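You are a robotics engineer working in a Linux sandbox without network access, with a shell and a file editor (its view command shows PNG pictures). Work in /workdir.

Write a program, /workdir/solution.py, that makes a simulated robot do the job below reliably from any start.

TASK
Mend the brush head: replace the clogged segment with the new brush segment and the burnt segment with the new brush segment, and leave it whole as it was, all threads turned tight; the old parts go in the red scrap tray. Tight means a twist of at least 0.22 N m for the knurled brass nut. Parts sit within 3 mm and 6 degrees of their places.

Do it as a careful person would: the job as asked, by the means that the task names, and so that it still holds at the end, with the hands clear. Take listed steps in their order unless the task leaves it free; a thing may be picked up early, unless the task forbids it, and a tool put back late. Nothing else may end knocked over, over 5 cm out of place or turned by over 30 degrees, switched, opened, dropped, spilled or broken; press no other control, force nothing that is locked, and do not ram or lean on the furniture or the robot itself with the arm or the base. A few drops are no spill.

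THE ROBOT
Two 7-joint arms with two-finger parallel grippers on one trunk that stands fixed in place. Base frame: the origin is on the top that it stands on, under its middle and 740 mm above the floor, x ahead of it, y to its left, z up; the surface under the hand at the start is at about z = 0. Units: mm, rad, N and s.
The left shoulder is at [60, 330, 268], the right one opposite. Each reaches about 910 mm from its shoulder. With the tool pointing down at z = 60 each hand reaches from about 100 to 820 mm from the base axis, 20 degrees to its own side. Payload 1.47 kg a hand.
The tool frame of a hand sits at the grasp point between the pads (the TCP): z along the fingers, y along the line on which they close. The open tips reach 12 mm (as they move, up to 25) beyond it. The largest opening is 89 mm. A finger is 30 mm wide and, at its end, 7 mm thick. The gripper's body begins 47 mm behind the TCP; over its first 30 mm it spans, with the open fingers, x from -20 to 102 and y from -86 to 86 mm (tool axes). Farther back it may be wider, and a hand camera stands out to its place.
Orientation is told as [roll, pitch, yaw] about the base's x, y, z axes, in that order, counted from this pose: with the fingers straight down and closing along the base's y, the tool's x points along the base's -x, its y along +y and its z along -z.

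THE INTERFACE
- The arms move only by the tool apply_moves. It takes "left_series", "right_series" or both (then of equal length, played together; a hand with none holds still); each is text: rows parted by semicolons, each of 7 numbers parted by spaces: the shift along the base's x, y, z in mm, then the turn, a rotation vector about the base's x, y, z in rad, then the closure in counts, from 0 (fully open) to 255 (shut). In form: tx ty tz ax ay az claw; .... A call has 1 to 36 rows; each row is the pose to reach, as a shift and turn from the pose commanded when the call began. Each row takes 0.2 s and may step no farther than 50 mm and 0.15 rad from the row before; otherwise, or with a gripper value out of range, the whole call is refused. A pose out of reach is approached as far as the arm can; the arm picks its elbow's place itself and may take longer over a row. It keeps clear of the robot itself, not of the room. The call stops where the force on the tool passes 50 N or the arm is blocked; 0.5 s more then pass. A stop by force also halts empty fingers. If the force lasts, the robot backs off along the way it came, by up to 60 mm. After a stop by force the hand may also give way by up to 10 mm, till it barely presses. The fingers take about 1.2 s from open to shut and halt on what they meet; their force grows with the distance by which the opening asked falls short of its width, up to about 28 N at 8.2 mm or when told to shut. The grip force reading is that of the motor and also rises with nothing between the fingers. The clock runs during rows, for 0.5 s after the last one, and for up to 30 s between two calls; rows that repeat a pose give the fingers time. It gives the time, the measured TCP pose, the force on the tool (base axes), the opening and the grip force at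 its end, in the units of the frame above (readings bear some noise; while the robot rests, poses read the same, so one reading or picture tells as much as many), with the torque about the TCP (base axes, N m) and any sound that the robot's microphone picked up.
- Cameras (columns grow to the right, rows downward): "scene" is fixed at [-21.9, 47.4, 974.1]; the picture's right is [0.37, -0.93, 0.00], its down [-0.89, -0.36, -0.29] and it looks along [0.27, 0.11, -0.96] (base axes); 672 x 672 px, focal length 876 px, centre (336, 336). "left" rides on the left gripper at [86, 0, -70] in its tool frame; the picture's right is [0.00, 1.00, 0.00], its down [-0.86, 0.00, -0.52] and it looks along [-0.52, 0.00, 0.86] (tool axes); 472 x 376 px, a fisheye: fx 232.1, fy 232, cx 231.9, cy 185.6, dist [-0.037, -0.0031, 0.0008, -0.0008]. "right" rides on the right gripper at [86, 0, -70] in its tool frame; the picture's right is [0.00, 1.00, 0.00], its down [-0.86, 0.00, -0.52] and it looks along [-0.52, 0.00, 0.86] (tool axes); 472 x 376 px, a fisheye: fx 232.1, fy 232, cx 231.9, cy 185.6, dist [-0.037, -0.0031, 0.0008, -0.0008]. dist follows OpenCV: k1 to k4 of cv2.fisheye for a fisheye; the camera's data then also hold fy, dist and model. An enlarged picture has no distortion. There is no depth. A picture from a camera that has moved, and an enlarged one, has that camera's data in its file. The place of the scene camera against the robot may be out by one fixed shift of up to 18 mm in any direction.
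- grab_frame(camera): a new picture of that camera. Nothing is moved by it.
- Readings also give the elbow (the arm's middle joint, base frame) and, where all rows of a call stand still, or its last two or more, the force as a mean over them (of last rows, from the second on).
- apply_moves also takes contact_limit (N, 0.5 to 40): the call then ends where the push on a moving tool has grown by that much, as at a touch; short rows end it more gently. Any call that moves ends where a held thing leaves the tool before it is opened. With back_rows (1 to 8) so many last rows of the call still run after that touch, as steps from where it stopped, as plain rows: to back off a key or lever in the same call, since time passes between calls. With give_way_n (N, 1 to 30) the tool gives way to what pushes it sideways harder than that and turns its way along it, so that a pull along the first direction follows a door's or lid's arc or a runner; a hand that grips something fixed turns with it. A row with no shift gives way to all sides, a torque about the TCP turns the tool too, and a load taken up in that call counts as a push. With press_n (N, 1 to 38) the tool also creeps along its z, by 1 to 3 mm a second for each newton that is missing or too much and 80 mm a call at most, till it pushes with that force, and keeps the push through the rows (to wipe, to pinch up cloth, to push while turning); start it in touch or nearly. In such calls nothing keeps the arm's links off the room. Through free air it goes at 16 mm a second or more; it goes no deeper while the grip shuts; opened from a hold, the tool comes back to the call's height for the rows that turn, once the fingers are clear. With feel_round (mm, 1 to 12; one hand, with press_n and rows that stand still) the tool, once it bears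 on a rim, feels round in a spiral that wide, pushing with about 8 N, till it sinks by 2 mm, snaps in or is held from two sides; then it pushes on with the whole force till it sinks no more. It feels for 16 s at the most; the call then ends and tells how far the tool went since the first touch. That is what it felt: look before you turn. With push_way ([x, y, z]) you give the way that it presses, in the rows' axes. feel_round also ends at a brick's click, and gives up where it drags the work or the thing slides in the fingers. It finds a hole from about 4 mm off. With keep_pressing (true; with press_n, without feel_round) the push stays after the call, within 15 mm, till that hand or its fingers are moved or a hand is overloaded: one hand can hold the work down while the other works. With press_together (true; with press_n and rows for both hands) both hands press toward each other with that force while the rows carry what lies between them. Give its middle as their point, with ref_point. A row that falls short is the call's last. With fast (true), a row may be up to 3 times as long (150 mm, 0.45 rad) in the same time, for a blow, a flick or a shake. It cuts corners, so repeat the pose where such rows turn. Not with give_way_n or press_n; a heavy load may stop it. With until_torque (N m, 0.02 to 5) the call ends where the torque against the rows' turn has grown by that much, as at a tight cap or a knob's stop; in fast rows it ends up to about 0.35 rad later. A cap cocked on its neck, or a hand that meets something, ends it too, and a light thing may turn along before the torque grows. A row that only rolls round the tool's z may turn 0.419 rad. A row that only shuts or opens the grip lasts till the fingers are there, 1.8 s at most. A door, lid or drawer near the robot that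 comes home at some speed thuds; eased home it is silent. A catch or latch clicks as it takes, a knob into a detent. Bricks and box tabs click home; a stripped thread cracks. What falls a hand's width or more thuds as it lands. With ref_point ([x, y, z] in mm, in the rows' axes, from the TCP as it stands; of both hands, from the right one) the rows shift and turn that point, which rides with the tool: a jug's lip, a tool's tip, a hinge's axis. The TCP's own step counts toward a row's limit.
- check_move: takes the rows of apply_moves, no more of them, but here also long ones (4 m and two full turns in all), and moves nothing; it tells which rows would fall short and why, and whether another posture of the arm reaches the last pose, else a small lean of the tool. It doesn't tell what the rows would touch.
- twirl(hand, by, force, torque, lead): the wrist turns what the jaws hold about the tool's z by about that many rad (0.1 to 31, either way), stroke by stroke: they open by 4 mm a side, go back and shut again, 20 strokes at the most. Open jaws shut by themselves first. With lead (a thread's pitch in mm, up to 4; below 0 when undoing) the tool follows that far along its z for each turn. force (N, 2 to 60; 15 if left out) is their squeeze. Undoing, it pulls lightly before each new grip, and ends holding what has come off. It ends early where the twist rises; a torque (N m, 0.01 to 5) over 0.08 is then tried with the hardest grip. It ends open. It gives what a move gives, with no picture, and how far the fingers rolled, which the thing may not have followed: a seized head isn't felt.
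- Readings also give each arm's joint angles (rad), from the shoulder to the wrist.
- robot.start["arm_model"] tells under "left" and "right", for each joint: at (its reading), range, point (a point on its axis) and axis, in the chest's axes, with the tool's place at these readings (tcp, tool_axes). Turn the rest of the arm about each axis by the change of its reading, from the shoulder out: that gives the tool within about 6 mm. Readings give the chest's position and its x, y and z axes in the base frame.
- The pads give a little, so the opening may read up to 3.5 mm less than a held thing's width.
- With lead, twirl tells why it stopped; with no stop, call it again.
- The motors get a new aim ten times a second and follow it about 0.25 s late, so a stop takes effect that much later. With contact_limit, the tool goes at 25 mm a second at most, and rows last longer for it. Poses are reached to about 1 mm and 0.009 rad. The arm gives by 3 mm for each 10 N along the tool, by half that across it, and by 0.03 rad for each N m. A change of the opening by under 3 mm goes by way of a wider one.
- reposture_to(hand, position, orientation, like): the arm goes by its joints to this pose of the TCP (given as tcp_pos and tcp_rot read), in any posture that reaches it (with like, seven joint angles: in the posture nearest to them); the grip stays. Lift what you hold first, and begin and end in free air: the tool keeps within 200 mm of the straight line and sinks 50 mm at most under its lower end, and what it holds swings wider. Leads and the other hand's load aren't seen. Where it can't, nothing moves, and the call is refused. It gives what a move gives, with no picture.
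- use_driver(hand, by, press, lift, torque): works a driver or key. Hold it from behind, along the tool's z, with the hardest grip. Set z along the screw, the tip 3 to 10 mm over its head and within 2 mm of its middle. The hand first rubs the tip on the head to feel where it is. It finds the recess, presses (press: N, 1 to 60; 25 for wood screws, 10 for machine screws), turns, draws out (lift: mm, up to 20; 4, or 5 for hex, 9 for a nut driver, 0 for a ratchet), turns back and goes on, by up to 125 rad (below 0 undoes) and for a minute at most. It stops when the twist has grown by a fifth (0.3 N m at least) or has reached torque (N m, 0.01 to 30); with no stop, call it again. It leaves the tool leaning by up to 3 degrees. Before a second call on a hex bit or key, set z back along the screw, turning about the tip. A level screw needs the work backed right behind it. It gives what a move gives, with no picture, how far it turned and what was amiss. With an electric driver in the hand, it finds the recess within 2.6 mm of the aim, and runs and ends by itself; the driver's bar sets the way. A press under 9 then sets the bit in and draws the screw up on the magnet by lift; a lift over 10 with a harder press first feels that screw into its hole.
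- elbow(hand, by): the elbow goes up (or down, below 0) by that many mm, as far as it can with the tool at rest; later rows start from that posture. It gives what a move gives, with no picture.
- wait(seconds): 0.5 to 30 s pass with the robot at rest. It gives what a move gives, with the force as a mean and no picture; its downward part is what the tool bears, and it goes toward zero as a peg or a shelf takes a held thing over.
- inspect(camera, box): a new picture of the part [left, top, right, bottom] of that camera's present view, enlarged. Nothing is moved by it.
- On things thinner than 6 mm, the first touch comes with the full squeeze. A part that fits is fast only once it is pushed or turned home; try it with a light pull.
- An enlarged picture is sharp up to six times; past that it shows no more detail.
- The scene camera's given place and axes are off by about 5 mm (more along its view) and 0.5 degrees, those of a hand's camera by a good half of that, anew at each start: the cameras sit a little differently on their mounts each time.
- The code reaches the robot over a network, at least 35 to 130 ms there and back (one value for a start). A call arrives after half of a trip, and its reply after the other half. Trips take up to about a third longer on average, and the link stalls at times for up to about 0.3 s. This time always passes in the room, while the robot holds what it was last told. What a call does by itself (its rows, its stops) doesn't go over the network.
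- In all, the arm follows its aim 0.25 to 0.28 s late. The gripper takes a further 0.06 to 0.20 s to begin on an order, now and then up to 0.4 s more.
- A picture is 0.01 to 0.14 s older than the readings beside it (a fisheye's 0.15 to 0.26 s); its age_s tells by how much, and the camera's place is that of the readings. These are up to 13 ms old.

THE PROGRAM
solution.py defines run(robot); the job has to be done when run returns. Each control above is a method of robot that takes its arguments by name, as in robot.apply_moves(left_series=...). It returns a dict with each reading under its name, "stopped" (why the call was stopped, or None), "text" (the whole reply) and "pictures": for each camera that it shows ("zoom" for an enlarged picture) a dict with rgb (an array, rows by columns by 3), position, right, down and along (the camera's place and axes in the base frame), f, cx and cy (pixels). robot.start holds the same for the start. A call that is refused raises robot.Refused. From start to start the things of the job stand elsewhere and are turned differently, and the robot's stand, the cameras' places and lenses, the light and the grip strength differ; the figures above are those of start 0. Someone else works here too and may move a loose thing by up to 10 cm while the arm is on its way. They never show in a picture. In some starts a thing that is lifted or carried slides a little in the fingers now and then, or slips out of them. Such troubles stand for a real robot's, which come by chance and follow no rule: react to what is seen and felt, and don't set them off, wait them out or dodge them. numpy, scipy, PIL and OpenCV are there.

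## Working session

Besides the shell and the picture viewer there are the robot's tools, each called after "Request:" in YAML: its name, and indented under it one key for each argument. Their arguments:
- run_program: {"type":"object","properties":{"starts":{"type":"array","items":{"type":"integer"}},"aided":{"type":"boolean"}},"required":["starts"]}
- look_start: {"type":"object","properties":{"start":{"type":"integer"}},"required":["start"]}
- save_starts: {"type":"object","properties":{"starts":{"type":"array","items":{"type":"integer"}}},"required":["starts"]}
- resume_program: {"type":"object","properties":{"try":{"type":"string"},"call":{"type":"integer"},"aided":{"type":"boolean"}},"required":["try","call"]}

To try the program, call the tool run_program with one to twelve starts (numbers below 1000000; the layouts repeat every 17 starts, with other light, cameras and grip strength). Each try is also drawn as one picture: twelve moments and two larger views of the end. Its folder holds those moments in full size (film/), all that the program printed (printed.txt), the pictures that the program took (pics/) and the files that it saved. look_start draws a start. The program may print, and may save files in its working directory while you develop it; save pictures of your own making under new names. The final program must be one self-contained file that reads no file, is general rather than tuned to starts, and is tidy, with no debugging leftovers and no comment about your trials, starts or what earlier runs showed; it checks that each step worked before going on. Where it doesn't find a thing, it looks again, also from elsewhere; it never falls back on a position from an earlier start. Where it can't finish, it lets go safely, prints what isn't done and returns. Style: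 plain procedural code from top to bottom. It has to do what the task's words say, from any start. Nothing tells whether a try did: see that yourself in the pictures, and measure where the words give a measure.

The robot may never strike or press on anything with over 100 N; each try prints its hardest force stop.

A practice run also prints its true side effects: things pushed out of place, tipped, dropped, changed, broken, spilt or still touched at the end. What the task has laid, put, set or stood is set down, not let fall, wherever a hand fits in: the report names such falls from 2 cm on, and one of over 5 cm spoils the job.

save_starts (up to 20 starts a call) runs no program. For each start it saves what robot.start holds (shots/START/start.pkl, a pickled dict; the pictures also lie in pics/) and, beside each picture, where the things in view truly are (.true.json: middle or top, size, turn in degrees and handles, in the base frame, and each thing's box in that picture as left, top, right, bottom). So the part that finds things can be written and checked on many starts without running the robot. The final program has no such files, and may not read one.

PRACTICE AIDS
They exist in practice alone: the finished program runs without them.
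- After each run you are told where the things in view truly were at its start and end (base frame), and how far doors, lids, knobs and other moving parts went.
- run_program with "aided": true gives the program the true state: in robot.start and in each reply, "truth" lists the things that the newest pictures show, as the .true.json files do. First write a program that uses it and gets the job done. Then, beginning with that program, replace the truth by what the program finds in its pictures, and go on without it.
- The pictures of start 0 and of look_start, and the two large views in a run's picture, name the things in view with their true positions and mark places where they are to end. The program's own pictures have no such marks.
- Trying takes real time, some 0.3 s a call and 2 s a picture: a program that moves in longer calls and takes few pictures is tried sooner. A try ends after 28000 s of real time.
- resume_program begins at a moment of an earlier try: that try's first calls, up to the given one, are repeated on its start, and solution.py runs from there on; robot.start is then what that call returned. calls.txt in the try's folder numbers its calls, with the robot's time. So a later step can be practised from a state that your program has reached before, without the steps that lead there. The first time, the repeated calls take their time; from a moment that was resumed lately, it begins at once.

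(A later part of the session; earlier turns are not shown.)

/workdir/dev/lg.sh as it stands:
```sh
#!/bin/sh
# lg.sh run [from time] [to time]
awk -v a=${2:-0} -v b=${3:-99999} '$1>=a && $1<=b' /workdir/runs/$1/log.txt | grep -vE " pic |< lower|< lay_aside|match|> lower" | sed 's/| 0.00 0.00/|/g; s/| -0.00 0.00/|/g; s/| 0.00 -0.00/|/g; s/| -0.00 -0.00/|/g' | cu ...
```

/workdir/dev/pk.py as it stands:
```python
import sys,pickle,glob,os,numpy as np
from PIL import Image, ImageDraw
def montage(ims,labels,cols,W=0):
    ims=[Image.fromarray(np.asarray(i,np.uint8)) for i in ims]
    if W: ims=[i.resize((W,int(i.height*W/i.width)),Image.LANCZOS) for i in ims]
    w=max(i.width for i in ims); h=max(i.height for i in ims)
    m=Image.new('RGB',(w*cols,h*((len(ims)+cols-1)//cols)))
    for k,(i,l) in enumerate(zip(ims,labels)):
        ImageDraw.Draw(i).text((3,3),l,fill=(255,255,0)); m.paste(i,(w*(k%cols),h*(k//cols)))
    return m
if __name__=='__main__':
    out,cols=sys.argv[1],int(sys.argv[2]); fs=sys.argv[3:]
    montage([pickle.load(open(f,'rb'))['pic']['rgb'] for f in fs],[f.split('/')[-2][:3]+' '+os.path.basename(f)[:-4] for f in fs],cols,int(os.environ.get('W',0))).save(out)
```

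Request:
run_program:
  starts: [17,32,29,24,19,25,21,20]
  aided: true

```text
start 17: the program ran to its end; ended at 352 s after 347 calls; force stops 0; side effects: none; picture: runs/021_start17/film.png
truly, at the start (base frame, mm): brush segment middle [142.0, 244.0, 26.0], turned -51.0 degrees; brush segment middle [317.0, 220.0, 72.0], turned -30.0 degrees; brush segment middle [317.0, 280.0, 72.0], turned 30.0 degrees; brush segment middle [265.0, 310.0, 72.0], turned 90.0 degrees; brush segment middle [300.0, 116.0, 26.0], turned 34.0 degrees; brush segment middle [213.0, 220.0, 72.0], turned -150.0 degrees; clamp disc middle [265.0, 250.0, 63.0], turned -90.0 degrees; steel washer middle [265.0, 250.0, 76.0], turned -90.0 degrees; knurled brass nut middle [265.0, 250.0, 88.0], turned -90.0 degrees; clogged segment middle [265.0, 190.0, 72.0], turned -90.0 degrees; burnt segment middle [213.0, 280.0, 72.0], turned 150.0 degrees; red scrap tray top [283.0, 413.0, 4.0], turned -107.0 degrees; leaflet middle [498.0, 189.0, 133.0], turned -89.0 degrees; scrap tray middle [283.0, 413.0, 18.0], turned -107.0 degrees; thread paste tin middle [535.0, -220.0, 35.0], turned -95.0 degrees
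truly, at the end (base frame, mm): brush segment middle [142.0, 244.0, 26.0], turned -51.0 degrees; brush segment middle [317.0, 220.0, 72.0], turned -30.0 degrees; brush segment middle [317.0, 280.0, 72.0], turned 30.0 degrees; brush segment middle [265.0, 310.0, 72.0], turned 90.0 degrees; brush segment middle [300.0, 116.0, 26.0], turned 34.0 degrees; brush segment middle [213.0, 220.0, 72.0], turned -150.0 degrees; clamp disc middle [265.0, 250.0, 63.0], turned -90.0 degrees; steel washer middle [224.0, 248.0, 62.0], turned -125.0 degrees; knurled brass nut middle [208.0, 92.0, 8.0], turned 36.0 degrees; clogged segment middle [265.0, 190.0, 72.0], turned -90.0 degrees; burnt segment middle [213.0, 280.0, 72.0], turned 150.0 degrees; red scrap tray top [283.0, 413.0, 4.0], turned -107.0 degrees; leaflet middle [498.0, 189.0, 133.0], turned -89.0 degrees; scrap tray middle [283.0, 413.0, 18.0], turned -107.0 degrees
the washer slipped out of the fingers
Stopped: the right hand was stopped on its way: out of reach. Not done: take off nut, washer and clamp disc; replace the clogged segment; replace the burnt segment; put disc, washer and nut back and turn the nut tight; put the old segments in the scrap tray.
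sim time 352

start 32: the program ran to its end; ended at 393 s after 202 calls; force stops 0; side effects: none; picture: runs/021_start32/film.png
truly, at the start (base frame, mm): brush segment middle [122.0, 199.0, 26.0], turned 98.0 degrees; brush segment middle [317.0, 220.0, 72.0], turned -30.0 degrees; brush segment middle [317.0, 280.0, 72.0], turned 30.0 degrees; brush segment middle [265.0, 310.0, 72.0], turned 90.0 degrees; brush segment middle [155.0, 120.0, 26.0], turned 171.0 degrees; brush segment middle [213.0, 220.0, 72.0], turned -150.0 degrees; clamp disc middle [265.0, 250.0, 63.0], turned -90.0 degrees; steel washer middle [265.0, 250.0, 76.0], turned -90.0 degrees; knurled brass nut middle [265.0, 250.0, 88.0], turned -90.0 degrees; clogged segment middle [265.0, 190.0, 72.0], turned -90.0 degrees; burnt segment middle [213.0, 280.0, 72.0], turned 150.0 degrees; red scrap tray top [285.0, 470.0, 4.0], turned -90.0 degrees; leaflet middle [510.0, 299.0, 133.0], turned -92.0 degrees; scrap tray middle [285.0, 470.0, 18.0], turned -90.0 degrees; thread paste tin middle [535.0, -220.0, 35.0], turned -95.0 degrees
truly, at the end (base frame, mm): brush segment middle [213.0, 280.0, 72.0], turned 150.0 degrees; brush segment middle [317.0, 220.0, 72.0], turned -30.0 degrees; brush segment middle [317.0, 280.0, 72.0], turned 30.0 degrees; brush segment middle [265.0, 310.0, 72.0], turned 90.0 degrees; brush segment middle [265.0, 190.0, 72.0], turned -90.0 degrees; brush segment middle [213.0, 220.0, 72.0], turned -150.0 degrees; clamp disc middle [177.0, 2.0, 9.0], turned -90.0 degrees; steel washer middle [321.0, 98.0, 4.0], turned -117.0 degrees; knurled brass nut middle [241.0, 98.0, 8.0], turned 37.0 degrees; clogged segment middle [318.0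, 5.0, 26.0], turned -150.0 degrees; burnt segment middle [460.0, -27.0, 26.0], turned 120.0 degrees; red scrap tray top [285.0, 470.0, 4.0], turned -90.0 degrees; leaflet middle [510.0, 299.0, 133.0], turned -92.0 degrees; scrap tray middle [285.0, 470.0, 18.0], turned -90.0 degrees
Stopped: not every pocket holds a good segment. Not done: put disc, washer and nut back and turn the nut tight; put the old segments in the scrap tray.
sim time 393

start 29: the program ran to its end; ended at 397 s after 197 calls; force stops 0; side effects: none; picture: runs/021_start29/film.png
truly, at the start (base frame, mm): brush segment middle [223.0, -116.0, 26.0], turned 132.0 degrees; brush segment middle [422.0, -115.0, 72.0], turned 15.0 degrees; brush segment middle [380.0, -73.0, 72.0], turned 75.0 degrees; brush segment middle [322.0, -88.0, 72.0], turned 135.0 degrees; brush segment middle [422.0, -275.0, 26.0], turned -179.0 degrees; brush segment middle [349.0, -189.0, 72.0], turned -105.0 degrees; clamp disc middle [364.0, -131.0, 63.0], turned -45.0 degrees; steel washer middle [364.0, -131.0, 76.0], turned -45.0 degrees; knurled brass nut middle [364.0, -131.0, 88.0], turned -45.0 degrees; clogged segment middle [407.0, -173.0, 72.0], turned -45.0 degrees; burnt segment middle [306.0, -146.0, 72.0], turned -165.0 degrees; red scrap tray top [223.0, 39.0, 4.0], turned -45.0 degrees; leaflet middle [576.0, -12.0, 133.0], turned -44.0 degrees; scrap tray middle [223.0, 39.0, 18.0], turned -45.0 degrees
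truly, at the end (base frame, mm): brush segment middle [306.0, -147.0, 72.0], turned -165.0 degrees; brush segment middle [422.0, -115.0, 72.0], turned 15.0 degrees; brush segment middle [380.0, -73.0, 72.0], turned 75.0 degrees; brush segment middle [322.0, -88.0, 72.0], turned 135.0 degrees; brush segment middle [407.0, -173.0, 72.0], turned -45.0 degrees; brush segment middle [349.0, -189.0, 72.0], turned -105.0 degrees; clamp disc middle [540.0, -307.0, 9.0], turned -74.0 degrees; steel washer middle [332.0, -283.0, 4.0], turned -74.0 degrees; knurled brass nut middle [509.0, -195.0, 8.0], turned -57.0 degrees; clogged segment middle [199.0, 63.0, 30.0], turned -45.0 degrees; burnt segment middle [247.0, 15.0, 30.0], turned -45.0 degrees; red scrap tray top [223.0, 39.0, 4.0], turned -45.0 degrees; leaflet middle [576.0, -12.0, 133.0], turned -44.0 degrees; scrap tray middle [223.0, 39.0, 18.0], turned -45.0 degrees
Stopped: not every pocket holds a good segment. Not done: put disc, washer and nut back and turn the nut tight; put the old segments in the scrap tray.
sim time 397

start 24: the program ran to its end; ended at 668 s after 353 calls; force stops 0; side effects: none; picture: runs/021_start24/film.png
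truly, at the start (base frame, mm): brush segment middle [495.0, 65.0, 26.0], turned -17.0 degrees; brush segment middle [380.0, 2.0, 72.0], turned -75.0 degrees; brush segment middle [422.0, 45.0, 72.0], turned -15.0 degrees; brush segment middle [406.0, 103.0, 72.0], turned 45.0 degrees; brush segment middle [215.0, -56.0, 26.0], turned -109.0 degrees; brush segment middle [306.0, 76.0, 72.0], turned 165.0 degrees; clamp disc middle [364.0, 60.0, 63.0], turned -135.0 degrees; steel washer middle [364.0, 60.0, 76.0], turned -135.0 degrees; knurled brass nut middle [364.0, 60.0, 88.0], turned -135.0 degrees; clogged segment middle [322.0, 18.0, 72.0], turned -135.0 degrees; burnt segment middle [349.0, 118.0, 72.0], turned 105.0 degrees; red scrap tray top [534.0, 202.0, 4.0], turned -135.0 degrees; leaflet middle [538.0, -110.0, 133.0], turned -133.0 degrees; scrap tray middle [534.0, 202.0, 18.0], turned -135.0 degrees
truly, at the end (base frame, mm): brush segment middle [349.0, 118.0, 72.0], turned 106.0 degrees; brush segment middle [380.0, 2.0, 72.0], turned -74.0 degrees; brush segment middle [422.0, 45.0, 72.0], turned -14.0 degrees; brush segment middle [406.0, 102.0, 72.0], turned 45.0 degrees; brush segment middle [322.0, 18.0, 72.0], turned -135.0 degrees; brush segment middle [306.0, 75.0, 72.0], turned 165.0 degrees; clamp disc middle [364.0, 60.0, 63.0], turned -142.0 degrees; steel washer middle [364.0, 61.0, 76.0], turned 165.0 degrees; knurled brass nut middle [364.0, 60.0, 88.0], turned 52.0 degrees; clogged segment middle [506.0, 174.0, 30.0], turned -135.0 degrees; burnt segment middle [557.0, 225.0, 30.0], turned -135.0 degrees; red scrap tray top [534.0, 202.0, 4.0], turned -135.0 degrees; leaflet middle [538.0, -110.0, 133.0], turned -133.0 degrees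; scrap tray middle [534.0, 202.0, 18.0], turned -135.0 degrees
The nut is tight, with a twist of 0.30 N m.
sim time 668

start 19: the program ran to its end; ended at 404 s after 206 calls; force stops 0; side effects: none; picture: runs/021_start19/film.png
truly, at the start (base frame, mm): brush segment middle [347.0, -187.0, 26.0], turned -130.0 degrees; brush segment middle [450.0, 73.0, 72.0], turned -75.0 degrees; brush segment middle [493.0, 115.0, 72.0], turned -15.0 degrees; brush segment middle [477.0, 173.0, 72.0], turned 45.0 degrees; brush segment middle [296.0, -70.0, 26.0], turned -127.0 degrees; brush segment middle [377.0, 146.0, 72.0], turned 165.0 degrees; clamp disc middle [435.0, 131.0, 63.0], turned -135.0 degrees; knurled brass nut middle [435.0, 131.0, 88.0], turned -135.0 degrees; clogged segment middle [393.0, 88.0, 72.0], turned -135.0 degrees; burnt segment middle [419.0, 189.0, 72.0], turned 105.0 degrees; red scrap tray top [517.0, 247.0, 4.0], turned -49.0 degrees; scrap tray middle [517.0, 247.0, 18.0], turned -49.0 degrees; leaflet middle [636.0, 25.0, 133.0], turned -135.0 degrees
truly, at the end (base frame, mm): brush segment middle [419.0, 189.0, 72.0], turned 105.0 degrees; brush segment middle [450.0, 73.0, 72.0], turned -75.0 degrees; brush segment middle [493.0, 115.0, 72.0], turned -15.0 degrees; brush segment middle [477.0, 173.0, 72.0], turned 45.0 degrees; brush segment middle [393.0, 88.0, 72.0], turned -135.0 degrees; brush segment middle [377.0, 146.0, 72.0], turned 165.0 degrees; clamp disc middle [242.0, 113.0, 9.0], turned -164.0 degrees; steel washer middle [337.0, 258.0, 4.0], turned -111.0 degrees; knurled brass nut middle [338.0, 10.0, 8.0], turned -117.0 degrees; clogged segment middle [491.0, 275.0, 30.0],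 turned 129.0 degrees; burnt segment middle [546.0, 229.0, 30.0], turned 129.0 degrees; red scrap tray top [517.0, 247.0, 4.0], turned -49.0 degrees; leaflet middle [636.0, 25.0, 133.0], turned -135.0 degrees; scrap tray middle [517.0, 247.0, 18.0], turned -49.0 degrees
Stopped: not every pocket holds a good segment. Not done: put disc, washer and nut back and turn the nut tight; put the old segments in the scrap tray.
sim time 404

start 25: the program ran to its end; ended at 237 s after 113 calls; force stops 0; side effects: none; picture: runs/021_start25/film.png
truly, at the start (base frame, mm): brush segment middle [175.0, 109.0, 26.0], turned 39.0 degrees; brush segment middle [309.0, -68.0, 72.0], turned -75.0 degrees; brush segment middle [351.0, -26.0, 72.0], turned -15.0 degrees; brush segment middle [336.0, 32.0, 72.0], turned 45.0 degrees; brush segment middle [164.0, -59.0, 26.0], turned -85.0 degrees; brush segment middle [236.0, 5.0, 72.0], turned 165.0 degrees; clamp disc middle [293.0, -11.0, 63.0], turned -135.0 degrees; steel washer middle [293.0, -11.0, 76.0], turned -135.0 degrees; knurled brass nut middle [293.0, -11.0, 88.0], turned -135.0 degrees; clogged segment middle [251.0, -53.0, 72.0], turned -135.0 degrees; burnt segment middle [278.0, 47.0, 72.0], turned 105.0 degrees; red scrap tray top [463.0, 131.0, 4.0], turned -135.0 degrees; leaflet middle [492.0, -158.0, 133.0], turned -132.0 degrees; scrap tray middle [463.0, 131.0, 18.0], turned -135.0 degrees
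truly, at the end (base frame, mm): brush segment middle [175.0, 109.0, 26.0], turned 39.0 degrees; brush segment middle [309.0, -68.0, 72.0], turned -75.0 degrees; brush segment middle [351.0, -26.0, 72.0], turned -15.0 degrees; brush segment middle [336.0, 32.0, 72.0], turned 45.0 degrees; brush segment middle [164.0, -59.0, 26.0], turned -85.0 degrees; brush segment middle [236.0, 5.0, 72.0], turned 165.0 degrees; clamp disc middle [293.0, -11.0, 63.0], turned -135.0 degrees; steel washer middle [294.0, -10.0, 76.0], turned -127.0 degrees; knurled brass nut middle [266.0, 140.0, 8.0], turned -28.0 degrees; clogged segment middle [251.0, -53.0, 72.0], turned -135.0 degrees; burnt segment middle [278.0, 47.0, 72.0], turned 105.0 degrees; red scrap tray top [463.0, 131.0, 4.0], turned -135.0 degrees; scrap tray middle [463.0, 131.0, 18.0], turned -135.0 degrees; leaflet middle [492.0, -158.0, 133.0], turned -132.0 degrees
the washer slipped out of the fingers
Stopped: the right hand was stopped on its way: out of reach. Not done: take off nut, washer and clamp disc; replace the clogged segment; replace the burnt segment; put disc, washer and nut back and turn the nut tight; put the old segments in the scrap tray.
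The hand could not be lifted clear: the right hand was stopped on its way: out of reach
sim time 237

start 21: the program ran to its end; ended at 398 s after 192 calls; force stops 0; side effects: none; picture: runs/021_start21/film.png
truly, at the start (base frame, mm): brush segment middle [269.0, 170.0, 26.0], turned -28.0 degrees; brush segment middle [415.0, 38.0, 72.0], turned -75.0 degrees; brush segment middle [457.0, 80.0, 72.0], turned -15.0 degrees; brush segment middle [442.0, 138.0, 72.0], turned 45.0 degrees; brush segment middle [289.0, -157.0, 26.0], turned 42.0 degrees; brush segment middle [342.0, 111.0, 72.0], turned 165.0 degrees; clamp disc middle [400.0, 95.0, 63.0], turned -135.0 degrees; steel washer middle [400.0, 95.0, 76.0], turned -135.0 degrees; knurled brass nut middle [400.0, 95.0, 88.0], turned -135.0 degrees; clogged segment middle [357.0, 53.0, 72.0], turned -135.0 degrees; burnt segment middle [384.0, 153.0, 72.0], turned 105.0 degrees; red scrap tray top [569.0, 237.0, 4.0], turned -135.0 degrees; scrap tray middle [569.0, 237.0, 18.0], turned -135.0 degrees; leaflet middle [555.0, -61.0, 133.0], turned -131.0 degrees
truly, at the end (base frame, mm): brush segment middle [357.0, 53.0, 72.0], turned -134.0 degrees; brush segment middle [415.0, 38.0, 72.0], turned -75.0 degrees; brush segment middle [457.0, 80.0, 72.0], turned -15.0 degrees; brush segment middle [442.0, 138.0, 72.0], turned 45.0 degrees; brush segment middle [384.0, 154.0, 72.0], turned 105.0 degrees; brush segment middle [342.0, 111.0, 72.0], turned 165.0 degrees; clamp disc middle [207.0, 72.0, 9.0], turned -165.0 degrees; steel washer middle [320.0, -33.0, 4.0], turned 165.0 degrees; knurled brass nut middle [375.0, 248.0, 8.0], turned -20.0 degrees; clogged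 segment middle [541.0, 208.0, 30.0], turned -135.0 degrees; burnt segment middle [592.0, 260.0, 30.0], turned -135.0 degrees; red scrap tray top [569.0, 237.0, 4.0], turned -135.0 degrees; leaflet middle [555.0, -61.0, 133.0], turned -131.0 degrees; scrap tray middle [569.0, 237.0, 18.0], turned -135.0 degrees
Stopped: not every pocket holds a good segment. Not done: put disc, washer and nut back and turn the nut tight; put the old segments in the scrap tray.
sim time 398

start 20: the program ran to its end; ended at 441 s after 221 calls; force stops 0; side effects: none; picture: runs/021_start20/film.png
truly, at the start (base frame, mm): brush segment middle [199.0, 99.0, 26.0], turned 158.0 degrees; brush segment middle [317.0, 220.0, 72.0], turned -30.0 degrees; brush segment middle [317.0, 280.0, 72.0], turned 30.0 degrees; brush segment middle [265.0, 310.0, 72.0], turned 90.0 degrees; brush segment middle [325.0, 101.0, 26.0], turned 48.0 degrees; brush segment middle [213.0, 220.0, 72.0], turned -150.0 degrees; clamp disc middle [265.0, 250.0, 63.0], turned -90.0 degrees; steel washer middle [265.0, 250.0, 76.0], turned -90.0 degrees; knurled brass nut middle [265.0, 250.0, 88.0], turned -90.0 degrees; clogged segment middle [265.0, 190.0, 72.0], turned -90.0 degrees; burnt segment middle [213.0, 280.0, 72.0], turned 150.0 degrees; red scrap tray top [299.0, 402.0, 4.0], turned 161.0 degrees; leaflet middle [514.0, 250.0, 133.0], turned -90.0 degrees; scrap tray middle [299.0, 402.0, 18.0], turned 161.0 degrees; dust mask box middle [535.0, 730.0, 35.0], turned -84.0 degrees; thread paste tin middle [535.0, -220.0, 35.0], turned -95.0 degrees
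truly, at the end (base frame, mm): brush segment middle [214.0, 280.0, 72.0], turned 150.0 degrees; brush segment middle [317.0, 220.0, 72.0], turned -30.0 degrees; brush segment middle [317.0, 280.0, 72.0], turned 30.0 degrees; brush segment middle [265.0, 310.0, 72.0], turned 90.0 degrees; brush segment middle [265.0, 190.0, 72.0], turned -90.0 degrees; brush segment middle [213.0, 220.0, 72.0], turned -150.0 degrees; clamp disc middle [337.0, -54.0, 9.0], turned -124.0 degrees; steel washer middle [169.0, 26.0, 4.0], turned -87.0 degrees; knurled brass nut middle [266.0, 33.0, 8.0], turned 8.0 degrees; clogged segment middle [206.0, -67.0, 26.0], turned -150.0 degrees; burnt segment middle [335.0, 95.0, 26.0], turned 150.0 degrees; red scrap tray top [299.0, 402.0, 4.0], turned 161.0 degrees; leaflet middle [514.0, 250.0, 133.0], turned -90.0 degrees; scrap tray middle [299.0, 402.0, 18.0], turned 161.0 degrees
Stopped: not every pocket holds a good segment. Not done: put disc, washer and nut back and turn the nut tight; put the old segments in the scrap tray.
sim time 441
```

```bash
cd /workdir && for s in 17 25; do echo == $s; W=260 dev/lg.sh 021_start$s | awk '/pick_from_head washer/{f=1} f' | grep -v check_move | head -24; done; R=runs/021_start; W=420 python3 dev/pk.py pics/a.png 3 ${R}32/*check_segments.pkl ${R}29/*check_segments.pkl ${R}20/*check_segments.pkl $(ls ${R}17/*search.pkl | head -3) $(ls ${R}25/*search.pkl | head -3)
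```

```text
== 17
  154 > pick_from_head washer
  167  feel 99.80 6.00 8 -> False z 99.80 F [-0.4, 0.2, -0.4] op 40.90
  170  close_on washer True op 26.00 [264.9 250.6 99.9 | -1.91] wrist 0.00
  170 > lay_aside washer right
  170  REPLY apply_moves {} stopped= stopped in row 7 (right hand): the held thing left the tool; the commanded pose is now the measured one | 
  172  ! go_to_best Dropped the washer slipped out of the fingers
  172 ! lay_aside Dropped the washer slipped out of the fingers
  175 > pick_from_bench washer right
  175  > search washer
  179   go_to_best 24 -> [264.4 250.7 170.0 | -1.91] wrist 0.0 span 616
  179   locate washer False [264.4 250.7 0.0 | 0.00] TRUE-err [40.4, 2.7] z62.0 dyaw 125.0
  179   locate washer False [264.4 250.7 0.0 | 0.00] TRUE-err [40.4, 2.7] z62.0 dyaw 125.0
  187   go_to_best 24 -> [264.4 250.7 260.0 | 2.02] wrist -2.4 span 616
  187   locate washer False [264.4 250.7 0.0 | 0.00] TRUE-err [40.4, 2.7] z62.0 dyaw 125.0
  193   go_to_best 24 -> [264.4 250.7 380.0 | -2.69] wrist -0.8 span 616
  193   locate washer False [264.4 250.7 0.0 | 0.00] TRUE-err [40.4, 2.7] z62.0 dyaw 125.0
  204   go_to_best 24 -> [264.4 250.7 380.0 | 0.45] wrist 2.4 span 616
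  204   locate washer False [264.4 250.7 0.0 | 0.00] TRUE-err [40.4, 2.7] z62.0 dyaw 125.0
  204  < search False
  204  > take_turn left
  215  > search washer
  219   go_to_best 24 -> [264.4 250.7 170.0 | 1.20] wrist -1.6 span 219
  219   locate washer False [264.4 250.7 0.0 | 0.00] TRUE-err [40.4, 2.7] z62.0 dyaw 125.0
  219   locate washer False [264.4 250.7 0.0 | 0.00] TRUE-err [40.4, 2.7] z62.0 dyaw 125.0
== 25
  150 > pick_from_head washer
  162  feel 99.80 6.00 8 -> False z 99.60 F [-0.4, 0.4, 0.2] op 40.70
  163  close_on washer True op 27.30 [292.7 -10.4 99.7 | 2.16] wrist -0.01
  163 > lay_aside washer left
  163  REPLY apply_moves {} stopped= stopped in row 8 (left hand): the held thing left the tool; the commanded pose is now the measured one | 
  165  ! go_to_best Dropped the washer slipped out of the fingers
  165 ! lay_aside Dropped the washer slipped out of the fingers
  169 > pick_from_bench washer left
  169  > search washer
  172   go_to_best 24 -> [293.2 -11.1 170.0 | 2.16] wrist -0.0 span 413
  172   locate washer False [293.2 -11.1 0.0 | 0.00] TRUE-err [-0.8, -1.1] z76.0 dyaw 127.0
  172   locate washer False [293.2 -11.1 0.0 | 0.00] TRUE-err [-0.8, -1.1] z76.0 dyaw 127.0
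  180   go_to_best 24 -> [293.2 -11.1 260.0 | 4.52] wrist 2.3 span 413
  180   locate washer False [293.2 -11.1 0.0 | 0.00] TRUE-err [-0.8, -1.1] z76.0 dyaw 127.0
  194   go_to_best 24 -> [293.2 -11.1 380.0 | 6.09] wrist -2.4 span 413
  194   locate washer False [293.2 -11.1 0.0 | 0.00] TRUE-err [-0.8, -1.1] z76.0 dyaw 127.0
  205   go_to_best 24 -> [293.2 -11.1 380.0 | 2.95] wrist 0.8 span 413
  205   locate washer False [293.2 -11.1 0.0 | 0.00] TRUE-err [-0.8, -1.1] z76.0 dyaw 127.0
  205  < search False
  205  > take_turn right
  209  > search washer
  213   go_to_best 24 -> [293.2 -11.1 170.0 | 2.51] wrist -1.6 span 395
  213   locate washer False [293.2 -11.1 0.0 | 0.00] TRUE-err [-0.8, -1.1] z76.0 dyaw 127.0
  213   locate washer False [293.2 -11.1 0.0 | 0.00] TRUE-err [-0.8, -1.1] z76.0 dyaw 127.0
```

View /workdir/pics/a.png

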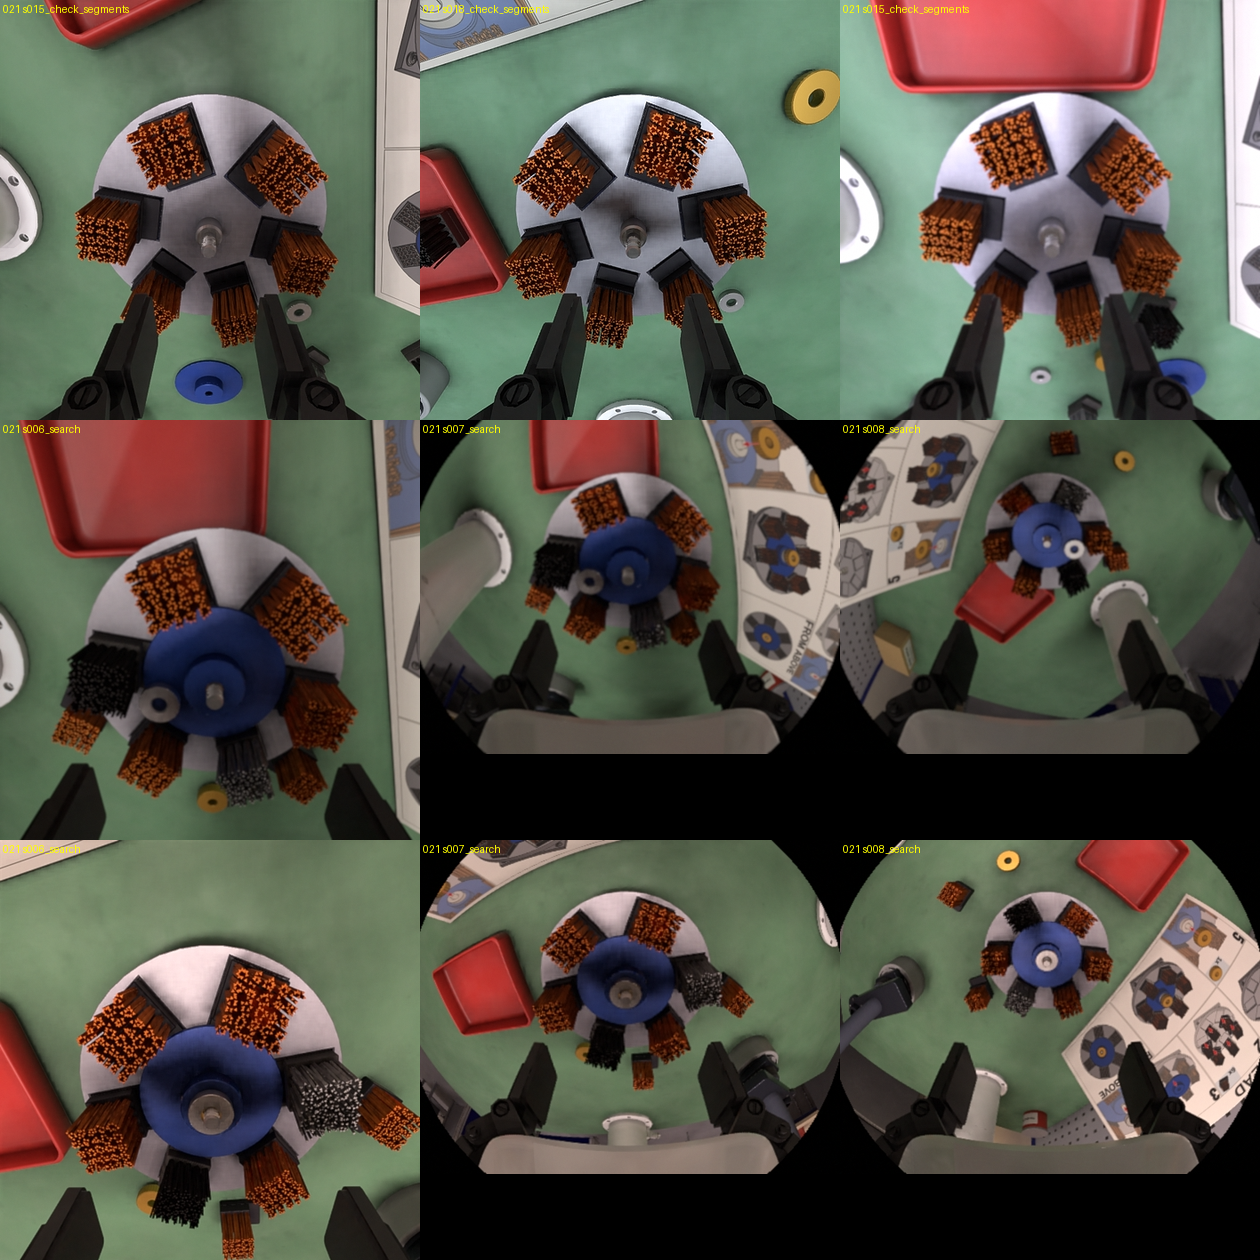

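```bash
cd /workdir && ls dev && wc -l dev/*.py && cat dev/build.sh && cat dev/head.py dev/motion.py
```

```text
base.py
build.sh
clean.py
collect.py
debug.py
exp1.py
find.py
head.py
job.py
lay.py
lg.sh
mont.py
motion.py
motion_old.py
off.py
parts.py
pk.py
plan.py
show.sh
skel.py
sub.py
t.py
vision.py
    82 dev/base.py
  1306 dev/clean.py
    70 dev/collect.py
    83 dev/debug.py
    49 dev/exp1.py
    85 dev/find.py
   135 dev/head.py
   546 dev/job.py
    14 dev/lay.py
    12 dev/mont.py
   186 dev/motion.py
   176 dev/motion_old.py
    29 dev/off.py
    21 dev/parts.py
    13 dev/pk.py
   133 dev/plan.py
   146 dev/skel.py
     6 dev/sub.py
    16 dev/t.py
   221 dev/vision.py
  3329 total
#!/bin/sh
# build.sh [extra files]: joins the pieces into solution.py
cd /workdir/dev && cat head.py motion.py vision.py find.py plan.py job.py > /workdir/dev/clean.py && cat clean.py "$@" > /workdir/solution.py && python3 -m py_compile /workdir/solution.py && rm -rf /workdir/__pycache__
"""Mend the brush head.

The nut, the washer and the clamp disc come off and are laid aside; the clogged and the burnt segment are
changed for the two spare ones and go into the scrap tray; disc, washer and nut go back, and the nut is turned
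tight. A pose is [x, y, z, roll, pitch, yaw] in the base frame; a part's pose is that of the middle of its
underside (for a segment: under its bristles, with x pointing from toe to heel).
"""
from functools import lru_cache
from itertools import product

import cv2
import numpy as np
from scipy.ndimage import distance_transform_edt, gaussian_filter1d
from scipy.optimize import least_squares
from scipy.spatial.transform import Rotation

state = {}


class Trouble(Exception):
    """A step cannot be finished."""


class Dropped(Trouble):
    """The part in the hand has slipped out."""


# ---------------------------------------------------------------- geometry
def wrap(angle):
    return (angle + np.pi) % (2 * np.pi) - np.pi


def unit(angle):
    return np.array([np.cos(angle), np.sin(angle)])


def gap(a, b):
    return np.linalg.norm(np.asarray(a[:2]) - b[:2])


def at(xy, z, yaw=0.0, pitch=0.0):
    return np.array([xy[0], xy[1], z, 0.0, pitch, yaw])


def at_height(pose, z):
    return np.r_[pose[:2], z, pose[3:]]


def turn_of(angles):
    return Rotation.from_euler("xyz", angles).as_matrix()


def frame(pose):
    return np.r_[np.c_[turn_of(pose[3:]), pose[:3]], [[0, 0, 0, 1]]]


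def pose_of(matrix):
    return np.r_[matrix[:3, 3], Rotation.from_matrix(matrix[:3, :3]).as_euler("xyz")]


def placed(points, pose):
    return points @ turn_of(pose[3:]).T + pose[:3]


def ring(radius, *heights):
    return np.array([[*radius * unit(a), z] for z in heights for a in np.arange(72) * np.pi / 36])


def brick(x0, x1, y0, y1, *heights):
    return np.array([[x, y, z] for x in (x0, x1) for y in (y0, y1) for z in heights], float)


# ---------------------------------------------------------------- the parts (mm)
NUT = np.r_[ring(17, 5, 15), ring(16, 4, 16)]
WASHER = np.r_[ring(14, 0.6, 7.4), ring(13.4, 0, 8)]
DISC, HUB = ring(48.4, 2.2, 4.7), ring(20, 0, 18)
FOOT, BLOCK = brick(-28, 16, -17, 17, 1, 8), brick(-16, 16, -17, 17, 8, 18)
BRISTLES = brick(-15.5, 15.5, -15.5, 15.5, 18, 52)
TRAY = np.r_[brick(-85, 85, -65, 65, 35), brick(-77, 77, -57, 57, 0)]
PLATTER_TOP, POCKET_FLOOR, STUD_TOP, BRISTLE_TOP, TRAY_FLOOR, TRAY_TOP = 52.0, 46.0, 89.0, 99.0, 4.0, 35.0
PLATTER_RADIUS, POCKET_RADIUS, THREAD_PITCH, TIGHT_TWIST = 88.6, 66.0, 1.5, 0.22
PLATTER, POCKET = ring(PLATTER_RADIUS, PLATTER_TOP), brick(-29.5, 17.5, -18.5, 18.5, PLATTER_TOP)

# pieces: convex solids with their colours; edge: the shade its outline shows in; width: between the pads;
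# hold: the TCP over its underside; home: its underside's height on the head.
SEGMENT = {"round": False, "radius": 33, "top": 53, "width": 32, "hold": 47.0, "home": POCKET_FLOOR}
KINDS = {
    "brass nut": {"pieces": [(NUT, "brass")], "edge": "redness", "round": True,
                  "radius": 17, "top": 16, "width": 33, "hold": 27.5, "home": 80.0},
    "washer": {"pieces": [(WASHER, "grey")], "edge": "redness", "round": True,
               "radius": 14, "top": 8, "width": 28, "hold": 26.8, "home": 72.0},
    "clamp disc": {"pieces": [(DISC, "blue"), (HUB, "blue")], "edge": "blueness", "round": True,
                   "radius": 49, "top": 18, "width": 39, "hold": 32.0, "home": 54.0},
    "new segment": {"pieces": [(BRISTLES, "orange"), (BLOCK, "dark"), (FOOT, "dark")], **SEGMENT},
    "clogged segment": {"pieces": [(BRISTLES, "grey"), (BLOCK, "grey"), (FOOT, "grey")], **SEGMENT},
    "burnt segment": {"pieces": [(BRISTLES, "grey"), (BLOCK, "grey"), (FOOT, "grey")], **SEGMENT},
}


def new_part(name, pose, place):
    """place is "head", "bench", "hand" or "tray"; "known" says whether the pose is good enough to grip by."""
    part = {**KINDS[name], "name": name, "pose": pose, "place": place, "known": place == "head",
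            "fallen": False, "rest": np.eye(4)}
    state["parts"].append(part)
    return part


def pocket_pose(index):
    yaw = state["head"][5] + index * np.pi / 3
    return at(state["head"][:2] + POCKET_RADIUS * unit(yaw), POCKET_FLOOR, yaw)


def corners_of(part):
    return np.concatenate([solid for solid, _ in part["pieces"]])


def placed_middle(part):
    return placed(corners_of(part), part["pose"]).mean(axis=0)


def finger_solids(opening):
    """What the fingers and their links may hide, in the frame of a hand's pose."""
    return [brick(-15, 15, side * opening / 2, side * (opening / 2 + thickness), low, high)
            for side in (-1, 1) for thickness, low, high in ((8, -24.5, 0), (16, -6, 20), (40, 20, 50))]


@lru_cache
def hand_points(opening):
    """Points on the fingers, under the camera (at -x) and round the wrist, in the frame of a hand's pose."""
    fingers = [[x, side * (opening / 2 + out), z - 24.5] for x in np.linspace(-15, 15, 4) for side in (-1, 1)
               for z in np.linspace(0, 56, 9) for out in (0, 7 + 0.48 * z)]
    camera = [[x, y, 47] for x in np.linspace(-102, 20, 9) for y in np.linspace(-22, 22, 4)]
    return np.r_[fingers, camera, ring(44, 50)[::3], ring(55, 150, 270)[::4]]


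# ---------------------------------------------------------------- moving the hand at work
SHOULDER = {"left": np.array([60.0, 330.0]), "right": np.array([60.0, -330.0])}
OTHER = {"left": "right", "right": "left"}
MIRROR = {"left": 1.0, "right": -1.0}
FULL_OPENING, NEAR_REACH, FAR_REACH, TRAVEL_HEIGHT, WRIST_RANGE = 89.0, 210.0, 695.0, 162.0, 2.5


def reading(name):
    return np.array(state["reply"][f"{state['hand']}_{name}"], float)


def measured():
    return np.r_[reading("tcp_pos"), reading("tcp_rot")]


def aim():
    return state["aim"][state["hand"]]


def set_aim(pose):
    state["aim"][state["hand"]] = np.array(pose, float)


def bearing(xy, hand=None):
    x, y = xy[:2] - SHOULDER[hand or state["hand"]]
    return np.arctan2(y, x)


def span(xy, hand=None):
    return gap(xy, SHOULDER[hand or state["hand"]])


def wrist(pose, hand=None):
    """The last joint's angle at a pose; 0 has the camera on the side away from the shoulder."""
    return wrap(pose[5] - bearing(pose, hand) + np.pi)


def with_wrist(xy, z, angle):
    return at(xy, z, bearing(xy) + np.pi + angle)


def series(poses):
    rows, last = [], np.zeros(3)
    for pose in poses:
        turn = Rotation.from_matrix(turn_of(pose[3:]) @ turn_of(aim()[3:]).T).as_rotvec()
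        axis = turn / max(np.linalg.norm(turn), 1e-9)
        last = turn + 2 * np.pi * round((last - turn) @ axis / (2 * np.pi)) * axis
        numbers = " ".join(f"{v:.4f}" for v in np.r_[pose[:3] - aim()[:3], last])
        rows.append(f"{numbers} {state['claw'][state['hand']]}")
    return {f"{state['hand']}_series": "; ".join(rows)}


def pause(seconds=0.5):
    state["reply"] = state["robot"].wait(seconds=seconds)


def play(poses, **options):
    """Send the hand through the poses; returns why it stopped early, or None."""
    while len(poses):
        origin, batch, poses = aim(), poses[:36], poses[36:]
        state["reply"] = state["robot"].apply_moves(**series(batch), **options)
        stop = state["reply"]["stopped"] or ("out of reach" if "out of reach" in state["reply"]["text"] else None)
        if stop and "contact_limit" in options:
            set_aim(at_height(origin, measured()[2]))
        else:
            set_aim(measured() if stop or "press_n" in options else batch[-1])
        if state["held"] and (reading("opening") < state["held"]["pinch"] - 8 or "left the" in (stop or "")):
            raise Dropped(f"the {state['held']['name']} slipped out of the fingers")
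        if stop:
            return stop
    return None


def path(start, goal, shares):
    """Poses between two poses, round the arm's own foot and within the wrist's range."""
    first, last = wrist(start), wrist(goal)
    if start is aim():
        joint = MIRROR[state["hand"]] * reading("joint angles")[6]
        first = joint + wrap(first - joint)
    if abs(last) > 2.9 and abs(wrap(last - first)) < 0.5:
        last = first + wrap(last - first)
    change = goal - start
    change[5] = last - first + wrap(bearing(goal) - bearing(start))
    nearest = min(span(start), span(goal), 300.0)
    poses = [start + share * change for share in shares]
    for pose in poses:
        pose[:2] = SHOULDER[state["hand"]] + unit(bearing(pose)) * max(span(pose), nearest)
    return poses


def move(goal, step=22.0):
    """An eased move through free air."""
    change = path(aim(), goal, [1.0])[0] - aim()
    count = 3 + int(max(np.linalg.norm(change[:3]) / step, np.linalg.norm(change[3:]) / 0.075))
    s = np.minimum(np.arange(1, count + 2) / count, 1)
    stop = play(path(aim(), goal, s ** 3 * (10 - 15 * s + 6 * s * s)))
    if stop:
        raise Trouble(f"the {state['hand']} hand was stopped on its way: {stop}")
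    drift = measured() - aim()
    set_aim(aim() + 0.25 * np.r_[drift[:3], wrap(drift[3:])])


def move_z(z, step=22.0):
    move(at_height(aim(), z), step)


def rise():
    """Leave the way the hand came, up to the height at which it travels."""
    while state["way_out"]:
        move(state["way_out"].pop())
    if aim()[2] < TRAVEL_HEIGHT - 3:
        move_z(TRAVEL_HEIGHT, 14.0)


def climb(z):
    """Go high up, drawing the arm in if it is stretched."""
    rise()
    if aim()[2] < z - 3:
        move(np.r_[SHOULDER[state["hand"]] + unit(bearing(aim())) * min(span(aim()), 500), z, aim()[3:]])


def settle(goal, tolerance=0.8):
    """Nudge the hand until it reads the place asked for, unless something is in its way."""
    for _ in range(8):
        error = goal[:3] - measured()[:3]
        if np.linalg.norm(error * [1, 1, 0.5]) < tolerance or np.linalg.norm(reading("ft_force")) > 8:
            break
        play([aim() + np.r_[0.6 * error, 0, 0, 0]])


def feel(z, limit=4.0, slow=np.inf):
    """Go straight up or down to z, slowly over the last `slow` mm; True if a touch ended the move."""
    way, left, poses = np.sign(z - aim()[2]), abs(z - aim()[2]), []
    while left > 0:
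        left = max(0.0, left - (2.0 if left <= slow else 5.0))
        poses.append(at_height(aim(), z - way * left))
    return bool(play(poses, contact_limit=limit))


def feel_round():
    """Slide the held part about under a light push until it sinks in."""
    play([aim()] * 3, press_n=10, feel_round=4)
    play([aim() + [0, 0, 2, 0, 0, 0]] * 2)


def jaws(opening):
    claw = int(round(255 * (1 - opening / FULL_OPENING)))
    if claw != state["claw"][state["hand"]]:
        state["claw"][state["hand"]] = claw
        play([aim()] * 2)


def reachable(goals):
    poses, start = [], aim()
    for goal in goals:
        poses += path(start, goal, np.linspace(0, 1, 8)[1:])
        start = poses[-1]
    return "fall short" not in state["robot"].check_move(**series(poses))["text"]


def swing(direction, radius, z, joint=0.0):
    """Go by the joints to a pose with the elbow straight above the arm's line."""
    hand = state["hand"]
    like = [-MIRROR[hand] * direction, -0.3, 0.0, 1.9, 0.0, 1.6, MIRROR[hand] * joint]
    goal = at(SHOULDER[hand] + radius * unit(direction), z, wrap(joint + direction - np.pi))
    state["reply"] = state["robot"].reposture_to(
        hand=hand, position=goal[:3].tolist(), orientation=goal[3:].tolist(), like=like)
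    set_aim(measured() if state["reply"]["stopped"] else goal)
    if state["reply"]["stopped"]:
        raise Trouble(f"the {hand} arm was stopped on its way: {state['reply']['stopped']}")


def take_turn(hand):
    """Draw the other arm out of the way and bring this one over the bench."""
    head = state["head"]
    state["hand"] = OTHER[hand]
    climb(400)
    if span(head) < 290:
        swing(MIRROR[state["hand"]] * 2.77, 450, 400)
    else:
        swing(bearing(head), 220, 540, MIRROR[state["hand"]] * 1.5)
    state["hand"] = hand
    climb(400)
    swing(bearing(head), np.clip(span(head) - 60, 280, 500), 420, -np.pi / 2)
```

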